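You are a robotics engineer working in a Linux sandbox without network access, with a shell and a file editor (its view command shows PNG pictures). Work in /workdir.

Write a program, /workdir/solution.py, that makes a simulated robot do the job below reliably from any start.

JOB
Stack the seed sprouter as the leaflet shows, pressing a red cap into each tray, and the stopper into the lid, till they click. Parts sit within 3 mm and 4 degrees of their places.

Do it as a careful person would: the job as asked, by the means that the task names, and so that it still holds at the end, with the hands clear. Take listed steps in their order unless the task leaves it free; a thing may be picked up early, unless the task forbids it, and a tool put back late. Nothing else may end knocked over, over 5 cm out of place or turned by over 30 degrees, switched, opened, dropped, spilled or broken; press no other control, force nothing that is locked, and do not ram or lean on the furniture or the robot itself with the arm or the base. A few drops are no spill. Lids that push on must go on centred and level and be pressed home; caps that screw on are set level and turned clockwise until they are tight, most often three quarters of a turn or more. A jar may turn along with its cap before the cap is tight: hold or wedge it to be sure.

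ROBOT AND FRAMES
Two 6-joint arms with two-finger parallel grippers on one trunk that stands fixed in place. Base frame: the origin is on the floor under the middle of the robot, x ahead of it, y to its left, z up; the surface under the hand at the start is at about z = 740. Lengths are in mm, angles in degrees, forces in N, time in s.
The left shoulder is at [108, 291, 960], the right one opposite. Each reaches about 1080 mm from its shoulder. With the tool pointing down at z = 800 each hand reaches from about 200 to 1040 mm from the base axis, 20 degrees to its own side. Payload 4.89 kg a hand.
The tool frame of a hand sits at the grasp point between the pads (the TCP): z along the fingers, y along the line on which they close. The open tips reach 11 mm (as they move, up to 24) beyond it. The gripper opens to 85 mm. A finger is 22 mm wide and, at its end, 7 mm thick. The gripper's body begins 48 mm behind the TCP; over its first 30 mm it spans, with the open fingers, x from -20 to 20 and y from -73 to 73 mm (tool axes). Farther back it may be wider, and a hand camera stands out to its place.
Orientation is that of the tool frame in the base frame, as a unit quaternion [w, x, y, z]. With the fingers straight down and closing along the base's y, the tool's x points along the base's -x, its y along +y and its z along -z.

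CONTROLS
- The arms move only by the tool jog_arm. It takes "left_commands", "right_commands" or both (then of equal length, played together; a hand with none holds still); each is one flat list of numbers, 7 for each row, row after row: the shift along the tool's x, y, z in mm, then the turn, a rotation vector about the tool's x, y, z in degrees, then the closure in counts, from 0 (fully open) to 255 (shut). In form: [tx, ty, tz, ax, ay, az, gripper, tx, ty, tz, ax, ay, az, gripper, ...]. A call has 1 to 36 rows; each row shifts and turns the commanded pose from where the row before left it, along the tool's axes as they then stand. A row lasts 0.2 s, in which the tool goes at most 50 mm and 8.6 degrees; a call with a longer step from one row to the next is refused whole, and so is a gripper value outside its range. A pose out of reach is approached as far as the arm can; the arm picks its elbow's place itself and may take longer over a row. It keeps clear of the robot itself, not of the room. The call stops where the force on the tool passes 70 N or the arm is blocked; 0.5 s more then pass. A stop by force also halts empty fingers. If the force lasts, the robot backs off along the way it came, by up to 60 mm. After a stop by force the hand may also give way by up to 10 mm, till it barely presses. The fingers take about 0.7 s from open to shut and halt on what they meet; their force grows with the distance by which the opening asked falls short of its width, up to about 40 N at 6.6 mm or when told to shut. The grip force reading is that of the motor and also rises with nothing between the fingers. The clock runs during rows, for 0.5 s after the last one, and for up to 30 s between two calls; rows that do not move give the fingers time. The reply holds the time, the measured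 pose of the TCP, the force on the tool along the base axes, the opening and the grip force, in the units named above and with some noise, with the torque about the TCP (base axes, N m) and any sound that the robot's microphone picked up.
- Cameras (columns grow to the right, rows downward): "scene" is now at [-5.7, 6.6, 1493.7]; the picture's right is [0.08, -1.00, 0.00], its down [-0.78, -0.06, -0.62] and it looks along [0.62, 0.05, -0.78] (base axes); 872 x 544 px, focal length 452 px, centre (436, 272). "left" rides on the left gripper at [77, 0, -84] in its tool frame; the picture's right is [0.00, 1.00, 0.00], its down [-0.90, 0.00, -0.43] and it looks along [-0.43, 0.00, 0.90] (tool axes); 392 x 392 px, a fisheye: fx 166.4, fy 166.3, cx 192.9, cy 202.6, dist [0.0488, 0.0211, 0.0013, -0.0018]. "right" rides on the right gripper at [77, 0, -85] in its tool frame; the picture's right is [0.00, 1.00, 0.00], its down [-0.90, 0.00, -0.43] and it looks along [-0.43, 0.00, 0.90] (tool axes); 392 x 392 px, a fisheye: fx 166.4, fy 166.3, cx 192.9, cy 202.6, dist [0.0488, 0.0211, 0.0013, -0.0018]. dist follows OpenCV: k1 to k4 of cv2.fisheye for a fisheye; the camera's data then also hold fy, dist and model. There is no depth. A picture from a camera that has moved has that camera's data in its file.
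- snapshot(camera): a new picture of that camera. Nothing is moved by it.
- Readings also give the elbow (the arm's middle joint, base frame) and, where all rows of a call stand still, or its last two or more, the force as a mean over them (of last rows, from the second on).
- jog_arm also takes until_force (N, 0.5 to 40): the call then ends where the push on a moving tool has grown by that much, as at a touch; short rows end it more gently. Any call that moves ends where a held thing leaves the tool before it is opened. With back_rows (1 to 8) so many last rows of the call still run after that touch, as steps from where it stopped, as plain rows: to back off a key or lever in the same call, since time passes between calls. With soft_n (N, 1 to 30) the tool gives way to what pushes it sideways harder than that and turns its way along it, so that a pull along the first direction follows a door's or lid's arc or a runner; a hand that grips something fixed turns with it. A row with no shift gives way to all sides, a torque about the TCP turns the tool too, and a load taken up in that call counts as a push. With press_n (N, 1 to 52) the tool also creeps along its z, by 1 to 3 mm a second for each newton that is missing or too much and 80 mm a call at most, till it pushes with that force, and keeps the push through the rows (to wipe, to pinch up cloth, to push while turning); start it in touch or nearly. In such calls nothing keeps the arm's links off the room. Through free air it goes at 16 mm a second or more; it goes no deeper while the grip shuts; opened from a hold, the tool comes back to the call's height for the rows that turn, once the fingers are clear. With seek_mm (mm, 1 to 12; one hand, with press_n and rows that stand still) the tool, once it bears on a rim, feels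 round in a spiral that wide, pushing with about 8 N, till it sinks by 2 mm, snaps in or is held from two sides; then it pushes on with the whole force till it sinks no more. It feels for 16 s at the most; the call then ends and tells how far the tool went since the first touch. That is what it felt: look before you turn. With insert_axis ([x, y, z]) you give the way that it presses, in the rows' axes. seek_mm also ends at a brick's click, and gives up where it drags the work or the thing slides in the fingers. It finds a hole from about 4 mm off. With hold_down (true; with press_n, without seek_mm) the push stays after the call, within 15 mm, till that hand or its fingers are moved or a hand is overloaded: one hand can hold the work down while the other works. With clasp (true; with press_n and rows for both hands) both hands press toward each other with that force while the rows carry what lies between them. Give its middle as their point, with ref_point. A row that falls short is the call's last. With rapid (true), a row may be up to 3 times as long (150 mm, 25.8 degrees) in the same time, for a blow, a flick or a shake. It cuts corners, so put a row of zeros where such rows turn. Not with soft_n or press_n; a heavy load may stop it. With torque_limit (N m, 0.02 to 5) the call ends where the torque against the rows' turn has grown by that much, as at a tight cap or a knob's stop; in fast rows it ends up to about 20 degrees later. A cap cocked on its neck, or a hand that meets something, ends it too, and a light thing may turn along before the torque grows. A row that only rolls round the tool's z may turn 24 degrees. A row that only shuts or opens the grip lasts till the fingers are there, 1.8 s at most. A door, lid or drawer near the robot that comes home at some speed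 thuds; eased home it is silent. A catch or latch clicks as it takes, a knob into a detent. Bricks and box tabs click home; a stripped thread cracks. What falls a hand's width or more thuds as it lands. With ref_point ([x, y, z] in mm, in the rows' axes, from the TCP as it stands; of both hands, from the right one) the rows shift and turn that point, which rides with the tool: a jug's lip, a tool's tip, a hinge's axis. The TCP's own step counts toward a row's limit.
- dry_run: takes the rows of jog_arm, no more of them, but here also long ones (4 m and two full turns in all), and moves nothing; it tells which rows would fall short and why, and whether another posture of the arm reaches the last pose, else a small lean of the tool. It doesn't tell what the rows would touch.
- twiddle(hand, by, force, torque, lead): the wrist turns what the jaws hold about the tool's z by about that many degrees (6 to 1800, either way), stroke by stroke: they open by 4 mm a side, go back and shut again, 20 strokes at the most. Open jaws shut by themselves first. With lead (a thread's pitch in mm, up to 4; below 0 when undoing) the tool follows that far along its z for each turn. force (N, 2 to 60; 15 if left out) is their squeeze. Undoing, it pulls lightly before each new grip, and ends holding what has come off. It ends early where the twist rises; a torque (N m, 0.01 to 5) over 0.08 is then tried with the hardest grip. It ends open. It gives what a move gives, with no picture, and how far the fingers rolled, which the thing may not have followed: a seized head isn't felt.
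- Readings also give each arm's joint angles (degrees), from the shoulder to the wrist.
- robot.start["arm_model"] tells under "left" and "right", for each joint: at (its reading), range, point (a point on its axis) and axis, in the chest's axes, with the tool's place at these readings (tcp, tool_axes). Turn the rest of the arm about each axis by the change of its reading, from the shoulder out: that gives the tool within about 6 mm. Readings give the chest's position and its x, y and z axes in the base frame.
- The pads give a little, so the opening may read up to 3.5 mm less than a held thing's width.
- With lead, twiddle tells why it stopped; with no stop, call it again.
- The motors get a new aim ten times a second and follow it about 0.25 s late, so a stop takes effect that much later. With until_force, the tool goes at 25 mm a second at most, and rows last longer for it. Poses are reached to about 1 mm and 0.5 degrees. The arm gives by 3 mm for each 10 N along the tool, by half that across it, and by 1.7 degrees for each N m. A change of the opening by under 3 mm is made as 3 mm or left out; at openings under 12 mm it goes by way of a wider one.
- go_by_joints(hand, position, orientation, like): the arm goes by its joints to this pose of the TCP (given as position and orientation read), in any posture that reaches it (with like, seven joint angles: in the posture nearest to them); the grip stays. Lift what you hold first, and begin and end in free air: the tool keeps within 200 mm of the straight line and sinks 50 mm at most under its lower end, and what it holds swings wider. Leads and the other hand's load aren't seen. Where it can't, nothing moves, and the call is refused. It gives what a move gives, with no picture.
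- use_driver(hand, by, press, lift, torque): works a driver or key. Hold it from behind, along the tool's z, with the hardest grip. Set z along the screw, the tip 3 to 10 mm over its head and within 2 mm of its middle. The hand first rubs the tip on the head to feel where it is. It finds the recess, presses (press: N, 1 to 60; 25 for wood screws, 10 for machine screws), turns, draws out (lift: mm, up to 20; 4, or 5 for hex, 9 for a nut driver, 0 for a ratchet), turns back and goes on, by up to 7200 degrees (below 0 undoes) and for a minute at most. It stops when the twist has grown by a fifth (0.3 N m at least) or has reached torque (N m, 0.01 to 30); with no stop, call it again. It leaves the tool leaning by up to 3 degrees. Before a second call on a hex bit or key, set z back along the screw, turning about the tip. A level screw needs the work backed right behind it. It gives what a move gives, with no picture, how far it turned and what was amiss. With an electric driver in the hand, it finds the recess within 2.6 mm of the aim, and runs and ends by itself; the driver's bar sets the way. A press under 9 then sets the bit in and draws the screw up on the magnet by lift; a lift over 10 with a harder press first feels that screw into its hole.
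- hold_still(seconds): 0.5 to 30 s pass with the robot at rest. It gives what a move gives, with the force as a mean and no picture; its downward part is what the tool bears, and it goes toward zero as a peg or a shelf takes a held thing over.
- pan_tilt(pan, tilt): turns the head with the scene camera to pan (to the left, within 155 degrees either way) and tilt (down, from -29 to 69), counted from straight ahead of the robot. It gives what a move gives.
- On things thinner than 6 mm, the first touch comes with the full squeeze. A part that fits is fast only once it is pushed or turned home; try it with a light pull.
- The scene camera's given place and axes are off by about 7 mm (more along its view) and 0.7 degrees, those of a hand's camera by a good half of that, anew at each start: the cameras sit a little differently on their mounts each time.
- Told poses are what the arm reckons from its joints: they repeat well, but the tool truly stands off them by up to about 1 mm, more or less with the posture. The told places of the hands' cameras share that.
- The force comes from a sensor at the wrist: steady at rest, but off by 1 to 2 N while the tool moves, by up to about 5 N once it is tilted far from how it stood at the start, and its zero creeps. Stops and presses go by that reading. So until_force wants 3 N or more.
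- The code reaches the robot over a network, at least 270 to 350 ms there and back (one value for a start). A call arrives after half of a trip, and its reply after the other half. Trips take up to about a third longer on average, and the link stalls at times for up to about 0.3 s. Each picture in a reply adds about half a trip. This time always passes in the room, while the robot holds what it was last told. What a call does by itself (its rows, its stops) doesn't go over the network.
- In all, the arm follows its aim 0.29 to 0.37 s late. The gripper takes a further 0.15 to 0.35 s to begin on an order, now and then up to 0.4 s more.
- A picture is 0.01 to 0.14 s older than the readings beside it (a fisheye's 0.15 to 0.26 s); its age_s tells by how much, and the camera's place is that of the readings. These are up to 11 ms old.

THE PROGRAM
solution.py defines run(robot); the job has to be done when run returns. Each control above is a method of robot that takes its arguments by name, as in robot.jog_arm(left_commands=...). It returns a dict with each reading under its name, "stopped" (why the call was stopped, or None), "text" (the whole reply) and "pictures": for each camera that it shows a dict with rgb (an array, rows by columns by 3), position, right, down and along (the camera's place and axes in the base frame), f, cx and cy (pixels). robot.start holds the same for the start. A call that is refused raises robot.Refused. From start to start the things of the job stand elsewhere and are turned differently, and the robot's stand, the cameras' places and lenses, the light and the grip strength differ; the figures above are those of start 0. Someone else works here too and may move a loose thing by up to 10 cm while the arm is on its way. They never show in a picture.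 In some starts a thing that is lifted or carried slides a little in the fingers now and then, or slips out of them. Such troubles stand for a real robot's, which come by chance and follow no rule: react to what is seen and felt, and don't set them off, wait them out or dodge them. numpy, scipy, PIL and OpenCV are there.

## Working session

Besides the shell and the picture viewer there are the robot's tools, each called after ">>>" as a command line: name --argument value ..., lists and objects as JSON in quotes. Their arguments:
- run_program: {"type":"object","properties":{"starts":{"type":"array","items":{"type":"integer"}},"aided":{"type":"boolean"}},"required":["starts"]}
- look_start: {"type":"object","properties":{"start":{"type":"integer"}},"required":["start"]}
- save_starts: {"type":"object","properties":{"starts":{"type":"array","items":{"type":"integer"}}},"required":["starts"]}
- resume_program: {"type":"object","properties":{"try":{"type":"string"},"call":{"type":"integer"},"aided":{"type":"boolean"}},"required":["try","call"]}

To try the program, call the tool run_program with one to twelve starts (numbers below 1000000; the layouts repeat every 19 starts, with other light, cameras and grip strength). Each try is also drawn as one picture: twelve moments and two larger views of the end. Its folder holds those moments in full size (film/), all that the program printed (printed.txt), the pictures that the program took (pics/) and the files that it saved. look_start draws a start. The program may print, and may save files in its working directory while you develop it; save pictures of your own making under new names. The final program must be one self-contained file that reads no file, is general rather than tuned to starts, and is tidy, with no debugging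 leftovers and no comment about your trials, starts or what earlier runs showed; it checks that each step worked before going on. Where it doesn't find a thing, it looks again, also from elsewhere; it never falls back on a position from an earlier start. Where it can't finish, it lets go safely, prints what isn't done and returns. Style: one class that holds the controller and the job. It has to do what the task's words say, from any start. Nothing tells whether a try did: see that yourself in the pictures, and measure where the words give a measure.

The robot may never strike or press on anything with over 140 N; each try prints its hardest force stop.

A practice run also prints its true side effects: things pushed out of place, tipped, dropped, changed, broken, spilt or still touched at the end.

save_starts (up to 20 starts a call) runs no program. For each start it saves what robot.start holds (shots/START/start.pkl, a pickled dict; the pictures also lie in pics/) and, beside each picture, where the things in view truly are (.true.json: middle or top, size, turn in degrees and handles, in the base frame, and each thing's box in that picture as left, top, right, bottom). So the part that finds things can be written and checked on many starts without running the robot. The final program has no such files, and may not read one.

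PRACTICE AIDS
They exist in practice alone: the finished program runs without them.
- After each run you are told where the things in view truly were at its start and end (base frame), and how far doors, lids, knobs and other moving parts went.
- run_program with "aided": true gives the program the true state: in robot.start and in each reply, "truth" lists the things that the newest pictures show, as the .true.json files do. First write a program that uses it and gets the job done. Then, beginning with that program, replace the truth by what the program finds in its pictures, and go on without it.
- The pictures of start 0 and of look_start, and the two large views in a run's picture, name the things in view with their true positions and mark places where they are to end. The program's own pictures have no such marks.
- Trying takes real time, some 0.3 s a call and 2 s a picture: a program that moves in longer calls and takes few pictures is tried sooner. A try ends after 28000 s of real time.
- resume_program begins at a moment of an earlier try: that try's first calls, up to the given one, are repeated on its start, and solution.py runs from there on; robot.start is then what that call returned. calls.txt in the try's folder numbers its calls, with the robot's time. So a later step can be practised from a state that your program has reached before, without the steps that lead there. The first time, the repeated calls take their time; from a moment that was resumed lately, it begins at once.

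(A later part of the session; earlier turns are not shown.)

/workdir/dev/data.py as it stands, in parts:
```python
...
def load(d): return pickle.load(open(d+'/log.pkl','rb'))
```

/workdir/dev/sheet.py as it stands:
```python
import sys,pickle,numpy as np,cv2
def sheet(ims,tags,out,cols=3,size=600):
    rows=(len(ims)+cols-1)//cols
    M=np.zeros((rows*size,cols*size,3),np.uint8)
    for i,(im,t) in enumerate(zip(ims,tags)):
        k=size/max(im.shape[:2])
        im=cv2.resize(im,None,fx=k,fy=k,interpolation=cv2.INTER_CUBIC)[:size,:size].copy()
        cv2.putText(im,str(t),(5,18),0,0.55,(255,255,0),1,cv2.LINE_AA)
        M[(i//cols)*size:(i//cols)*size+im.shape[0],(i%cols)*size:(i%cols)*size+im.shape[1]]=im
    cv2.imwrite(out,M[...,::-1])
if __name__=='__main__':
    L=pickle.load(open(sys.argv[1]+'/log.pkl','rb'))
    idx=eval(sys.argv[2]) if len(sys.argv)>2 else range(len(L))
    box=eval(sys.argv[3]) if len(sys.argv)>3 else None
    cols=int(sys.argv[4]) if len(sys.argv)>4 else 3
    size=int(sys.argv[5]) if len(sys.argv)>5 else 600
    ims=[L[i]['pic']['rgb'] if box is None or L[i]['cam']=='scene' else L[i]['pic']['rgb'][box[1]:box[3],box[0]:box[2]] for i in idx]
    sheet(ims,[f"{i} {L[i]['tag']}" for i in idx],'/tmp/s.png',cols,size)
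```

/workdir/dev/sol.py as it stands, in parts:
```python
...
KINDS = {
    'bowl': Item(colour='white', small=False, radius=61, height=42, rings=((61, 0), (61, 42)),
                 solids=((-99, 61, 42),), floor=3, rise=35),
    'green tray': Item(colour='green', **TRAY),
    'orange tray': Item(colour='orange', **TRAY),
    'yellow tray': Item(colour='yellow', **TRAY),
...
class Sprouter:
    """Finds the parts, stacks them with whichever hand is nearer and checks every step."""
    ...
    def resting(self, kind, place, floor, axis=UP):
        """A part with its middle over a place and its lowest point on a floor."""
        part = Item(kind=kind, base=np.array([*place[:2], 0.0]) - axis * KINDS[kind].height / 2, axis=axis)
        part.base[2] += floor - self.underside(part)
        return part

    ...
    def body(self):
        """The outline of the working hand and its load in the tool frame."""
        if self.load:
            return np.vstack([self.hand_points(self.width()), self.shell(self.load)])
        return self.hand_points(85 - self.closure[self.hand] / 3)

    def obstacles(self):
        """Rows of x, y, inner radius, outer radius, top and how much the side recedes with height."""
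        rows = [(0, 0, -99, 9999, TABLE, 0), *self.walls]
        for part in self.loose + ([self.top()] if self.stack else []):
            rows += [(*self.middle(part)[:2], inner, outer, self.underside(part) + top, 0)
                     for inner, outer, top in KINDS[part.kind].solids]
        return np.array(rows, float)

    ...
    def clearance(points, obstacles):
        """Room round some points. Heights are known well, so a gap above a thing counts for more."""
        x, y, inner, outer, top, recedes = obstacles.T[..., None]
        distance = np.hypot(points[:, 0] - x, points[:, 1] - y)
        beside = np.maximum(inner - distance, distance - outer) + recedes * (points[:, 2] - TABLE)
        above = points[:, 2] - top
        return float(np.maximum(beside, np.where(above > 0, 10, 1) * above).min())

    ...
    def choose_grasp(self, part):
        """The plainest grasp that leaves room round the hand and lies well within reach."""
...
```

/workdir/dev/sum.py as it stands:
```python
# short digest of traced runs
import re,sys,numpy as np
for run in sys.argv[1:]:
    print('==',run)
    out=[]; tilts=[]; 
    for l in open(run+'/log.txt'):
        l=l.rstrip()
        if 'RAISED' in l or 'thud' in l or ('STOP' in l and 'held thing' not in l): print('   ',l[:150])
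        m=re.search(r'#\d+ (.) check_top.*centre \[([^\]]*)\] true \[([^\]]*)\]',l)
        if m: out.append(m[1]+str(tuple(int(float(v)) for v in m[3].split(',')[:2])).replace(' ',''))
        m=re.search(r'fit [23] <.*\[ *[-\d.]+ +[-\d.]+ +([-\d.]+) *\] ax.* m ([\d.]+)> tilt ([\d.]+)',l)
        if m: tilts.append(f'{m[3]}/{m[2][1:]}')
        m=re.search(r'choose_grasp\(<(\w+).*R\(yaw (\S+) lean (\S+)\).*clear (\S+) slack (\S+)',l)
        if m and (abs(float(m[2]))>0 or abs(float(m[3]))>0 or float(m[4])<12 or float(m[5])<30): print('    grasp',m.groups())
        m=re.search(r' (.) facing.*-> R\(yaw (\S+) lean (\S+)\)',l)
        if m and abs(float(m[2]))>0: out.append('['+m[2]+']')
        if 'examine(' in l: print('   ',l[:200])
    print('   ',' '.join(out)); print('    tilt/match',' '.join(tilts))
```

>>> run_program --starts '[2,5,6,7,13,18]' --aided true

```text
start 2: the program ran to its end; ended at 532 s after 291 calls; force stops 0; side effects: none; picture: runs/020_start2/film.png
truly, at the start (base frame, mm): green seed tray middle [515.0, 114.0, 758.0], turned -2.0 degrees; orange seed tray middle [579.0, -57.0, 758.0], turned -38.0 degrees; yellow seed tray middle [660.0, 376.0, 758.0], turned 22.0 degrees; sprouter lid middle [756.0, -281.0, 753.0], turned -120.0 degrees; siphon cap middle [714.0, -77.0, 748.0], turned 5.0 degrees; siphon cap middle [806.0, 217.0, 748.0], turned -129.0 degrees; siphon cap middle [874.0, 36.0, 748.0], turned -50.0 degrees; vent stopper middle [848.0, 245.0, 750.0], turned 0.0 degrees; sprouter bowl middle [680.0, 150.0, 761.0], turned -90.0 degrees
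truly, at the end (base frame, mm): green seed tray middle [679.0, 149.0, 793.0], turned -2.0 degrees; orange seed tray middle [680.0, 150.0, 822.0], turned -38.0 degrees; yellow seed tray middle [680.0, 150.0, 851.0], turned 21.0 degrees; sprouter lid middle [679.0, 151.0, 876.0], turned -161.0 degrees; vent stopper middle [679.0, 151.0, 892.0], turned 0.0 degrees
Trying again: the cap is not where it was
The sprouter is stacked.

start 5: the program ran to its end; ended at 523 s after 279 calls; force stops 0; side effects: none; picture: runs/020_start5/film.png
truly, at the start (base frame, mm): green seed tray middle [505.0, 320.0, 758.0], turned 87.0 degrees; orange seed tray middle [840.0, 23.0, 758.0], turned 170.0 degrees; yellow seed tray middle [639.0, 552.0, 758.0], turned -151.0 degrees; sprouter lid middle [705.0, -235.0, 753.0], turned -121.0 degrees; siphon cap middle [587.0, 189.0, 748.0], turned -111.0 degrees; siphon cap middle [567.0, 48.0, 748.0], turned -48.0 degrees; siphon cap middle [625.0, -59.0, 748.0], turned 59.0 degrees; vent stopper middle [491.0, 84.0, 750.0], turned -134.0 degrees; sprouter bowl middle [680.0, 150.0, 761.0], turned -90.0 degrees
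truly, at the end (base frame, mm): green seed tray middle [680.0, 150.0, 793.0], turned 86.0 degrees; orange seed tray middle [680.0, 149.0, 822.0], turned 170.0 degrees; yellow seed tray middle [680.0, 150.0, 851.0], turned -152.0 degrees; sprouter lid middle [680.0, 151.0, 876.0], turned -161.0 degrees; vent stopper middle [680.0, 151.0, 892.0], turned -135.0 degrees
The sprouter is stacked.

start 6: the program ran to its end; ended at 543 s after 285 calls; force stops 0; side effects: none; picture: runs/020_start6/film.png
truly, at the start (base frame, mm): green seed tray middle [585.0, 302.0, 758.0], turned -154.0 degrees; orange seed tray middle [911.0, -82.0, 758.0], turned 13.0 degrees; yellow seed tray middle [776.0, 434.0, 758.0], turned -42.0 degrees; sprouter lid middle [670.0, -104.0, 753.0], turned -94.0 degrees; siphon cap middle [704.0, 239.0, 748.0], turned -50.0 degrees; siphon cap middle [524.0, -122.0, 748.0], turned -47.0 degrees; siphon cap middle [585.0, 140.0, 748.0], turned -93.0 degrees; vent stopper middle [789.0, 222.0, 750.0], turned -87.0 degrees; sprouter bowl middle [730.0, 100.0, 761.0], turned -90.0 degrees
truly, at the end (base frame, mm): green seed tray middle [730.0, 99.0, 793.0], turned -155.0 degrees; orange seed tray middle [730.0, 99.0, 822.0], turned 42.0 degrees; yellow seed tray middle [730.0, 99.0, 851.0], turned -42.0 degrees; sprouter lid middle [729.0, 99.0, 876.0], turned -94.0 degrees; vent stopper middle [729.0, 99.0, 892.0], turned -17.0 degrees
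Trying again: the cap has moved
Trying again: the cap is not where it was
The sprouter is stacked.

start 7: the program ran to its end; ended at 614 s after 349 calls; force stops 0; side effects: none; picture: runs/020_start7/film.png
truly, at the start (base frame, mm): green seed tray middle [643.0, 438.0, 758.0], turned -148.0 degrees; orange seed tray middle [790.0, -127.0, 758.0], turned -99.0 degrees; yellow seed tray middle [840.0, 208.0, 758.0], turned -74.0 degrees; sprouter lid middle [770.0, -311.0, 753.0], turned 66.0 degrees; siphon cap middle [630.0, -257.0, 748.0], turned 40.0 degrees; siphon cap middle [679.0, -111.0, 748.0], turned -145.0 degrees; siphon cap middle [508.0, 30.0, 748.0], turned -33.0 degrees; vent stopper middle [790.0, 27.0, 750.0], turned 4.0 degrees; sprouter bowl middle [680.0, 50.0, 761.0], turned -90.0 degrees
truly, at the end (base frame, mm): green seed tray middle [679.0, 50.0, 793.0], turned -148.0 degrees; orange seed tray middle [679.0, 51.0, 822.0], turned -99.0 degrees; yellow seed tray middle [679.0, 50.0, 851.0], turned -74.0 degrees; sprouter lid middle [680.0, 50.0, 876.0], turned 66.0 degrees; vent stopper middle [790.0, 27.0, 750.0], turned 4.0 degrees
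Trying again: it is not clear how the green tray lies
Trying again: the stopper is not where it was
Trying again: it is not clear how the stopper lies
Trying again: it is not clear how the stopper lies
Trying again: the stopper is not where it was
Trying again: the stopper is not where it was
Trying again: the stopper is not where it was
Trying again: the stopper is not where it was
Trying again: the stopper is not where it was
Trying again: the stopper is not where it was
Trying again: the stopper is not where it was
Trying again: the stopper is not where it was
Trying again: the stopper is not where it was
Not done: stopper

start 13: the program ran to its end; ended at 543 s after 286 calls; force stops 0; side effects: none; picture: runs/020_start13/film.png
truly, at the start (base frame, mm): green seed tray middle [531.0, 274.0, 758.0], turned 59.0 degrees; orange seed tray middle [754.0, -48.0, 758.0], turned 86.0 degrees; yellow seed tray middle [905.0, 248.0, 758.0], turned 62.0 degrees; sprouter lid middle [705.0, -338.0, 753.0], turned -82.0 degrees; siphon cap middle [512.0, 8.0, 748.0], turned 86.0 degrees; siphon cap middle [700.0, -185.0, 748.0], turned -41.0 degrees; siphon cap middle [531.0, 140.0, 748.0], turned -98.0 degrees; vent stopper middle [775.0, 68.0, 750.0], turned -2.0 degrees; sprouter bowl middle [630.0, 100.0, 761.0], turned -90.0 degrees; leaflet middle [968.0, -146.0, 873.0], turned -82.0 degrees
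truly, at the end (base frame, mm): green seed tray middle [629.0, 100.0, 793.0], turned 58.0 degrees; orange seed tray middle [629.0, 100.0, 822.0], turned 86.0 degrees; yellow seed tray middle [630.0, 100.0, 851.0], turned 62.0 degrees; sprouter lid middle [631.0, 100.0, 876.0], turned -82.0 degrees; vent stopper middle [631.0, 100.0, 892.0], turned -34.0 degrees
Trying again: the yellow tray has moved
The sprouter is stacked.

start 18: the program ran to its end; ended at 540 s after 283 calls; force stops 0; side effects: none; picture: runs/020_start18/film.png
truly, at the start (base frame, mm): green seed tray middle [682.0, 446.0, 758.0], turned 4.0 degrees; orange seed tray middle [765.0, -39.0, 758.0], turned -83.0 degrees; yellow seed tray middle [932.0, 371.0, 758.0], turned -129.0 degrees; sprouter lid middle [668.0, -211.0, 753.0], turned 129.0 degrees; siphon cap middle [713.0, 326.0, 748.0], turned -49.0 degrees; siphon cap middle [615.0, 20.0, 748.0], turned -24.0 degrees; siphon cap middle [610.0, -21.0, 748.0], turned 125.0 degrees; vent stopper middle [786.0, 300.0, 750.0], turned 167.0 degrees; sprouter bowl middle [680.0, 150.0, 761.0], turned -90.0 degrees
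truly, at the end (base frame, mm): green seed tray middle [681.0, 150.0, 793.0], turned 3.0 degrees; orange seed tray middle [680.0, 150.0, 822.0], turned -82.0 degrees; yellow seed tray middle [679.0, 150.0, 851.0], turned -129.0 degrees; sprouter lid middle [680.0, 150.0, 876.0], turned 89.0 degrees; vent stopper middle [680.0, 150.0, 892.0], turned 169.0 degrees
Trying again: the cap is not where it was
The sprouter is stacked.
```

```bash
cd /workdir; python3 dev/sum.py runs/020_start{2,5,6,7,13,18} | cut -c1-220; grep -n "stopper" runs/020_start7/log.txt | cut -c1-200 | head; python3 - <<'E'
import pickle
L=pickle.load(open('/workdir/runs/020_start7/log.pkl','rb'))
print([(i,e['tag'],e['cam'][0]) for i,e in enumerate(L) if 'stopper' in e['tag'] or i<18 and i>10])
E
```

```text
== runs/020_start2
     222.2 locate RAISED the cap is not where it was
    l(680,151) l(679,149) l(680,151) l(680,150) l(681,150) [-40] [-40] [-40] r(680,150) [-40] [-40] r(679,151) l(679,151)
    tilt/match 1.7/.95 1.4/.92 1.5/.91 1.6/.90 1.1/.95 2.1/.88 0.7/.87 1.0/.93
== runs/020_start5
    l(680,149) l(680,149) l(680,150) l(680,149) l(680,150) l(680,150) [-40] [-40] r(680,151) l(680,151)
    tilt/match 0.7/.94 1.4/.94 0.5/.95 0.0/.94 0.6/.93 0.9/.95 1.0/.97 0.5/.97
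== runs/020_start6
    grasp ('orange', '60', '0', '94', '32')
     240.5 pick RAISED the cap has moved
     248.9 locate RAISED the cap is not where it was
    grasp ('stopper', '-70', '0', '18', '157')
    l(730,99) l(731,99) [90] [-40] r(730,99) l(730,99) l(730,99) l(730,99) l(729,100) l(729,99)
    tilt/match 0.5/.96 1.0/.92 0.6/.96 0.8/.91 0.6/.95 0.4/.94 0.6/.95 0.8/.95
== runs/020_start7
      64.2 #14 l examine(<green tray [641.  441.9 740. ] ax [0.0, 0.0, 1.0] m 0.00>) -> <green tray [700.6 447.8 756.2] ax [0.66, 0.25, 0.71] m 0.08> true [728.0, 445.0, 758.0] tilt 0 [740.0, 776.0]
      64.2 locate RAISED it is not clear how the green tray lies
     497.5 locate RAISED the stopper is not where it was
     511.8 #57 l examine(<stopper [731.   33.8 872. ] ax [0.0, 0.0, 1.0] m 0.05>) -> <stopper [730.1  26.6 884. ] ax [-0.78, 0.63, 0.0] m 0.05> true [790.0, 27.0, 750.0] tilt 0 [740.0, 761.0]
     511.8 locate RAISED it is not clear how the stopper lies
     527.3 #62 l examine(<stopper [732.1  27.  872. ] ax [0.0, 0.0, 1.0] m 0.00>) -> <stopper [729.8  33.7 874.8] ax [-0.6, -0.53, 0.6] m 0.06> true [790.0, 27.0, 750.0] tilt 0 [740.0, 761.0]
     527.3 locate RAISED it is not clear how the stopper lies
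     535.6 locate RAISED the stopper is not where it was
     545.3 locate RAISED the stopper is not where it was
     553.6 locate RAISED the stopper is not where it was
     562.5 locate RAISED the stopper is not where it was
     570.9 locate RAISED the stopper is not where it was
     580.1 locate RAISED the stopper is not where it was
     587.9 locate RAISED the stopper is not where it was
     597.4 locate RAISED the stopper is not where it was
     605.1 locate RAISED the stopper is not where it was
    l(679,50) r(679,51) r(680,51) l(679,51) l(679,50) r(679,50) r(680,50)
    tilt/match 45.0/.08 1.2/.94 1.5/.90 2.0/.92 1.1/.83 0.9/.91 0.9/.94 2.4/.92 0.6/.84 0.0/.04 53.0/.00 53.0/.05 53.0/.04 53.0/.04 53.0/.05 53.0/.05 53.0/.00 53.0/.04 90.0/.04 90.0/.00 90.0/.05 90.0/.05 90.0/.05 90.0/.0
== runs/020_start13
     293.4 pick RAISED the yellow tray has moved
    grasp ('stopper', '30', '0', '18', '116')
    l(630,100) l(629,99) r(630,100) l(629,99) l(630,100) r(630,100) r(630,100) l(631,100)
    tilt/match 1.4/.94 2.0/.92 1.3/.95 1.5/.96 1.2/.97 1.0/.94 1.2/.97 1.0/.95
== runs/020_start18
     109.2 locate RAISED the cap is not where it was
    l(681,150) l(681,150) l(680,151) l(680,151) l(680,149) l(679,149) [-40] [-40] r(680,151) l(680,150)
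    tilt/match 0.4/.96 1.0/.92 0.7/.94 0.6/.93 0.8/.96 0.8/.96 1.4/.97 0.3/.97
182: 497.5 locate RAISED the stopper is not where it was
184: 505.1 #54 l stands(pic, <stopper [731.   33.8 872. ] ax [0.0, 0.0, 1.0] m 0.05>) -> False shade 0.58
185:      fit 3 <stopper [722.8  33.4 872.4] ax [0.0, 0.0, 1.0] m 0.04> tilt 0.0
186:      fit 3 <stopper [722.6  33.8 878. ] ax [0.8, 0.0, 0.6] m 0.00> tilt 53.0
187:      fit 3 <stopper [724.4  25.  876.9] ax [-0.3, 0.74, 0.6] m 0.05> tilt 53.0
188:      fit 3 <stopper [725.6  25.2 876.9] ax [-0.44, 0.67, 0.6] m 0.04> tilt 53.0
189:      fit 3 <stopper [722.9  25.6 876.8] ax [-0.19, 0.77, 0.6] m 0.04> tilt 53.0
190:      fit 3 <stopper [728.7  37.4 876.3] ax [-0.67, -0.43, 0.6] m 0.05> tilt 53.0
191:      fit 3 <stopper [724.   46.1 877.3] ax [-0.32, -0.73, 0.6] m 0.05> tilt 53.0
192:      fit 3 <stopper [722.   49.3 876.7] ax [-0.01, -0.8, 0.6] m 0.00> tilt 53.0
[(11, 'locate green tray', 'l'), (12, 'locate/examine green tray', 'l'), (13, 'locate/examine green tray', 'l'), (14, 'locate/examine green tray', 'l'), (15, 'recover green tray', 'l'), (16, 'locate green tray', 'l'), (17, 'pick green tray', 'l'), (49, 'check_top/sight_stack stopper', 'r'), (50, 'check_top stopper', 'r'), (51, 'check_top stopper', 'r'), (52, 'locate stopper', 'l'), (53, 'recover stopper', 'l'), (54, 'locate stopper', 'l'), (55, 'locate/examine stopper', 'l'), (56, 'locate/examine stopper', 'l'), (57, 'locate/examine stopper', 'l'), (58, 'recover stopper', 'l'), (59, 'locate stopper', 'l'), (60, 'locate/examine stopper', 'l'), (61, 'locate/examine stopper', 'l'), (62, 'locate/examine stopper', 'l'), (63, 'recover stopper', 'l'), (64, 'locate stopper', 'l'), (65, 'recover stopper', 'l'), (66, 'locate stopper', 'l'), (67, 'recover stopper', 'l'), (68, 'locate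 stopper', 'l'), (69, 'recover stopper', 'l'), (70, 'locate stopper', 'l'), (71, 'recover stopper', 'l'), (72, 'locate stopper', 'l'), (73, 'recover stopper', 'l'), (74, 'locate stopper', 'l'), (75, 'recover stopper', 'l'), (76, 'locate stopper', 'l'), (77, 'recover stopper', 'l'), (78, 'locate stopper', 'l'), (79, 'recover stopper', 'l'), (80, 'locate stopper', 'l'), (81, 'recover stopper', 'l')]
```

```bash
cd /workdir && python3 dev/sheet.py runs/020_start7 "[52,53,54,58,64,65]" None 3 520; python3 - <<'E'
import pickle
L=pickle.load(open('/workdir/runs/020_start7/log.pkl','rb'))
for i in (52,53,54,58,64,65,66,68): print(i,L[i]['left_position'])
E
```

```text
52 [791.3, 24.3, 830.4]
53 [791.2, 24.0, 1019.2]
54 [732.2, 26.0, 951.7]
58 [766.2, -31.5, 1018.8]
64 [731.4, 27.6, 952.7]
65 [731.7, 27.3, 1019.0]
66 [791.7, 28.1, 829.9]
68 [731.2, 28.4, 952.6]
```

View /tmp/s.png

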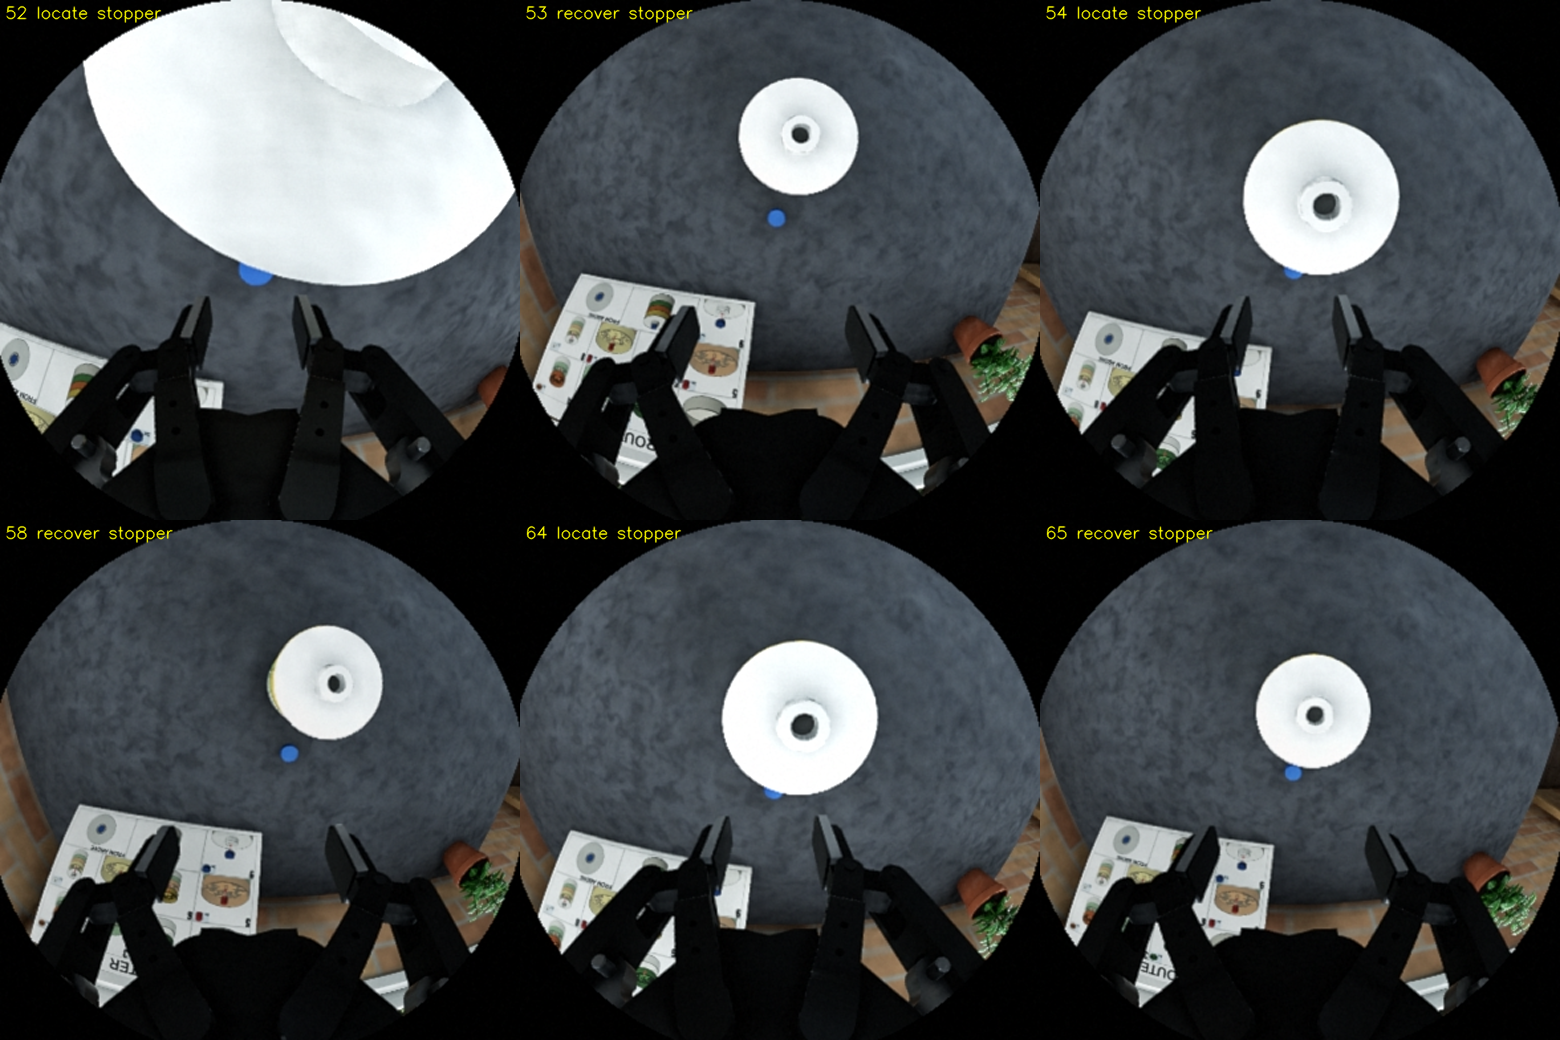

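```bash
cd /workdir && python3 - <<'E'
import pickle, numpy as np, sys
sys.path.insert(0,'dev')
from sheet import sheet
ims=[];tags=[]
for s in (2,6,18):
    L=pickle.load(open(f'/workdir/runs/020_start{s}/log.pkl','rb'))
    for i,e in enumerate(L):
        if e['tag'].startswith('recover'):
            p=L[i-1]
            print(s,i-1,p['tag'],p[p['cam']+'_position'],[t['centre'] for t in e['truth'] if 'cap' in t['name']])
            ims.append(p['pic']['rgb']); tags.append(f"{s} {i-1} {p['tag']}")
sheet(ims,tags,'/tmp/s.png',4,420)
E
```

```text
2 26 locate cap [875.3, 37.6, 820.1] [[714.0, -77.0, 748.0], [679.0, 149.0, 795.0], [847.0, -28.0, 748.0]]
6 27 pick cap [586.8, 139.4, 805.3] [[730.0, 99.0, 795.0], [524.0, -122.0, 748.0], [584.0, 200.0, 748.0]]
6 29 locate cap [586.2, 138.6, 819.6] [[730.0, 99.0, 795.0], [524.0, -122.0, 748.0], [584.0, 200.0, 748.0]]
18 16 locate cap [619.3, 30.0, 819.5] [[713.0, 326.0, 748.0], [564.0, -25.0, 748.0], [610.0, -21.0, 748.0]]
```

View /tmp/s.png

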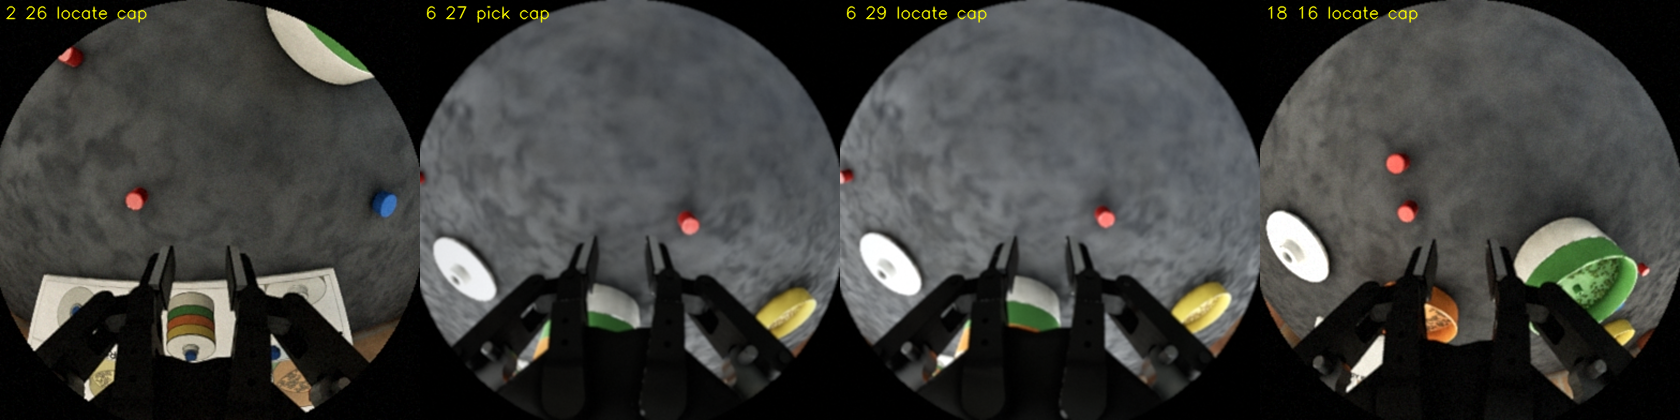

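```bash
cd /workdir && cat > /tmp/a.py <<'E'
import sys; sys.path[:0]=['/workdir/dev']
import sol
from sol import *
class F: start={}
V=Sprouter(F()); V.centre=np.array([630.,100])
full=['bowl','green tray','orange tray','yellow tray','lid']
for lim in (90,130):
  sol.YAWS=range(-lim,lim+1,10)
  for kind,n in (('cap',4),('stopper',5)):
    V.stack=full[:n]; V.closure['left']=KINDS[kind].opening
    print(lim,kind)
    for d in (75,80,90,100,110,120):
        row=[]
        for b in range(0,181,30):
            part=V.resting(kind,V.centre+d*np.array([np.cos(np.radians(b)),np.sin(np.radians(b))]),740)
            try:
                p,R,l=V.choose_grasp(part)
                row.append('%3.0f(%4.0f,%3.0f)'%(V.clearance(p+V.body()@R.T,V.obstacles()),np.degrees(np.arctan2(-R[0,1],R[1,1])),l))
            except RuntimeError: row.append('   ---       ')
        print(' ',d,' '.join(row))
E
python3 /tmp/a.py
```

```text
90 cap
  75   9(  -0,  0)   9(  30,  0)   9(  60,  0)   9( -90,  0)   9( -60,  0)   9( -30,  0)   9(  -0,  0)
  80   9(  -0,  0)   9(  30,  0)   9(  60,  0)   9( -90,  0)   9( -60,  0)   9( -30,  0)   9(  -0,  0)
  90  21(  -0, 30)  18(  20, 30)  18(  50, 30)  18( -80,-30)  18( -50,-30)  18( -20,-30)  21(  -0,-30)
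  100  31(  -0, 30)  20(  -0, 30)  17(  20, 30)  14( -90,-15)  14( -60,-15)  14( -30,-15)  14(  -0,-15)
  110  16(  -0, 15)  16(  30, 15)  16(  60, 15)  15( -50,-15)  15( -20,-15)  16(  -0,-15)  24(  -0,-15)
  120  26(  -0, 15)  19(  -0, 15)  22(  10, 15)  22( -40,-15)  22( -10,-15)  26(  -0,-15)  34(  -0,-15)
90 stopper
  75  14(  -0, 30)  14(  30, 30)  14(  60, 30)  14( -90,-30)  14( -60,-30)  14( -30,-30)  14(  -0,-30)
  80  14(  -0, 30)  14(  30, 30)  14(  60, 30)  14( -90,-30)  14( -60,-30)  14( -30,-30)  14(  -0,-30)
  90  23(  -0, 30)  19(  20, 30)  19(  50, 30)  19( -80,-30)  19( -50,-30)  19( -20,-30)  23(  -0,-30)
  100  33(  -0, 30)  18(  -0, 30)  18(  30, 30)  14( -90,-15)  14( -60,-15)  14( -30,-15)  14(  -0,-15)
  110  16(  -0, 15)  16(  30, 15)  16(  60, 15)  15( -50,-15)  15( -20,-15)  16(  -0,-15)  24(  -0,-15)
  120  26(  -0, 15)  19(  -0, 15)  22(  10, 15)  22( -40,-15)  22( -10,-15)  26(  -0,-15)  34(  -0,-15)
130 cap
  75   9(  -0,  0)   9(  30,  0)   9(  60,  0)   9( -90,  0)   9( -60,  0)   9( -30,  0)   9(  -0,  0)
  80   9(  -0,  0)   9(  30,  0)   9(  60,  0)   9( -90,  0)   9( -60,  0)   9( -30,  0)   9(  -0,  0)
  90  21(  -0, 30)  18(  20, 30)  18(  50, 30)  18( -80,-30)  18( -50,-30)  18( -20,-30)  21(  -0,-30)
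  100  31(  -0, 30)  20(  -0, 30)  17(  20, 30)  14( -90,-15)  14( -60,-15)  14( -30,-15)  14(  -0,-15)
  110  16(  -0, 15)  16(  30, 15)  16(  60, 15)  15( -50,-15)  15( -20,-15)  16(  -0,-15)  24(  -0,-15)
  120  26(  -0, 15)  19(  -0, 15)  22(  10, 15)  22( -40,-15)  22( -10,-15)  26(  -0,-15)  34(  -0,-15)
130 stopper
  75  14(  -0, 30)  14(  30, 30)  14(  60, 30)  14( -90,-30)  14( -60,-30)  14( -30,-30)  14(  -0,-30)
  80  14(  -0, 30)  14(  30, 30)  14(  60, 30)  14( -90,-30)  14( -60,-30)  14( -30,-30)  14(  -0,-30)
  90  23(  -0, 30)  19(  20, 30)  19(  50, 30)  19( -80,-30)  19( -50,-30)  19( -20,-30)  23(  -0,-30)
  100  33(  -0, 30)  18(  -0, 30)  18(  30, 30)  14( -90,-15)  14( -60,-15)  14( -30,-15)  14(  -0,-15)
  110  16(  -0, 15)  16(  30, 15)  16(  60, 15)  15( -50,-15)  15( -20,-15)  16(  -0,-15)  24(  -0,-15)
  120  26(  -0, 15)  19(  -0, 15)  22(  10, 15)  22( -40,-15)  22( -10,-15)  26(  -0,-15)  34(  -0,-15)
```

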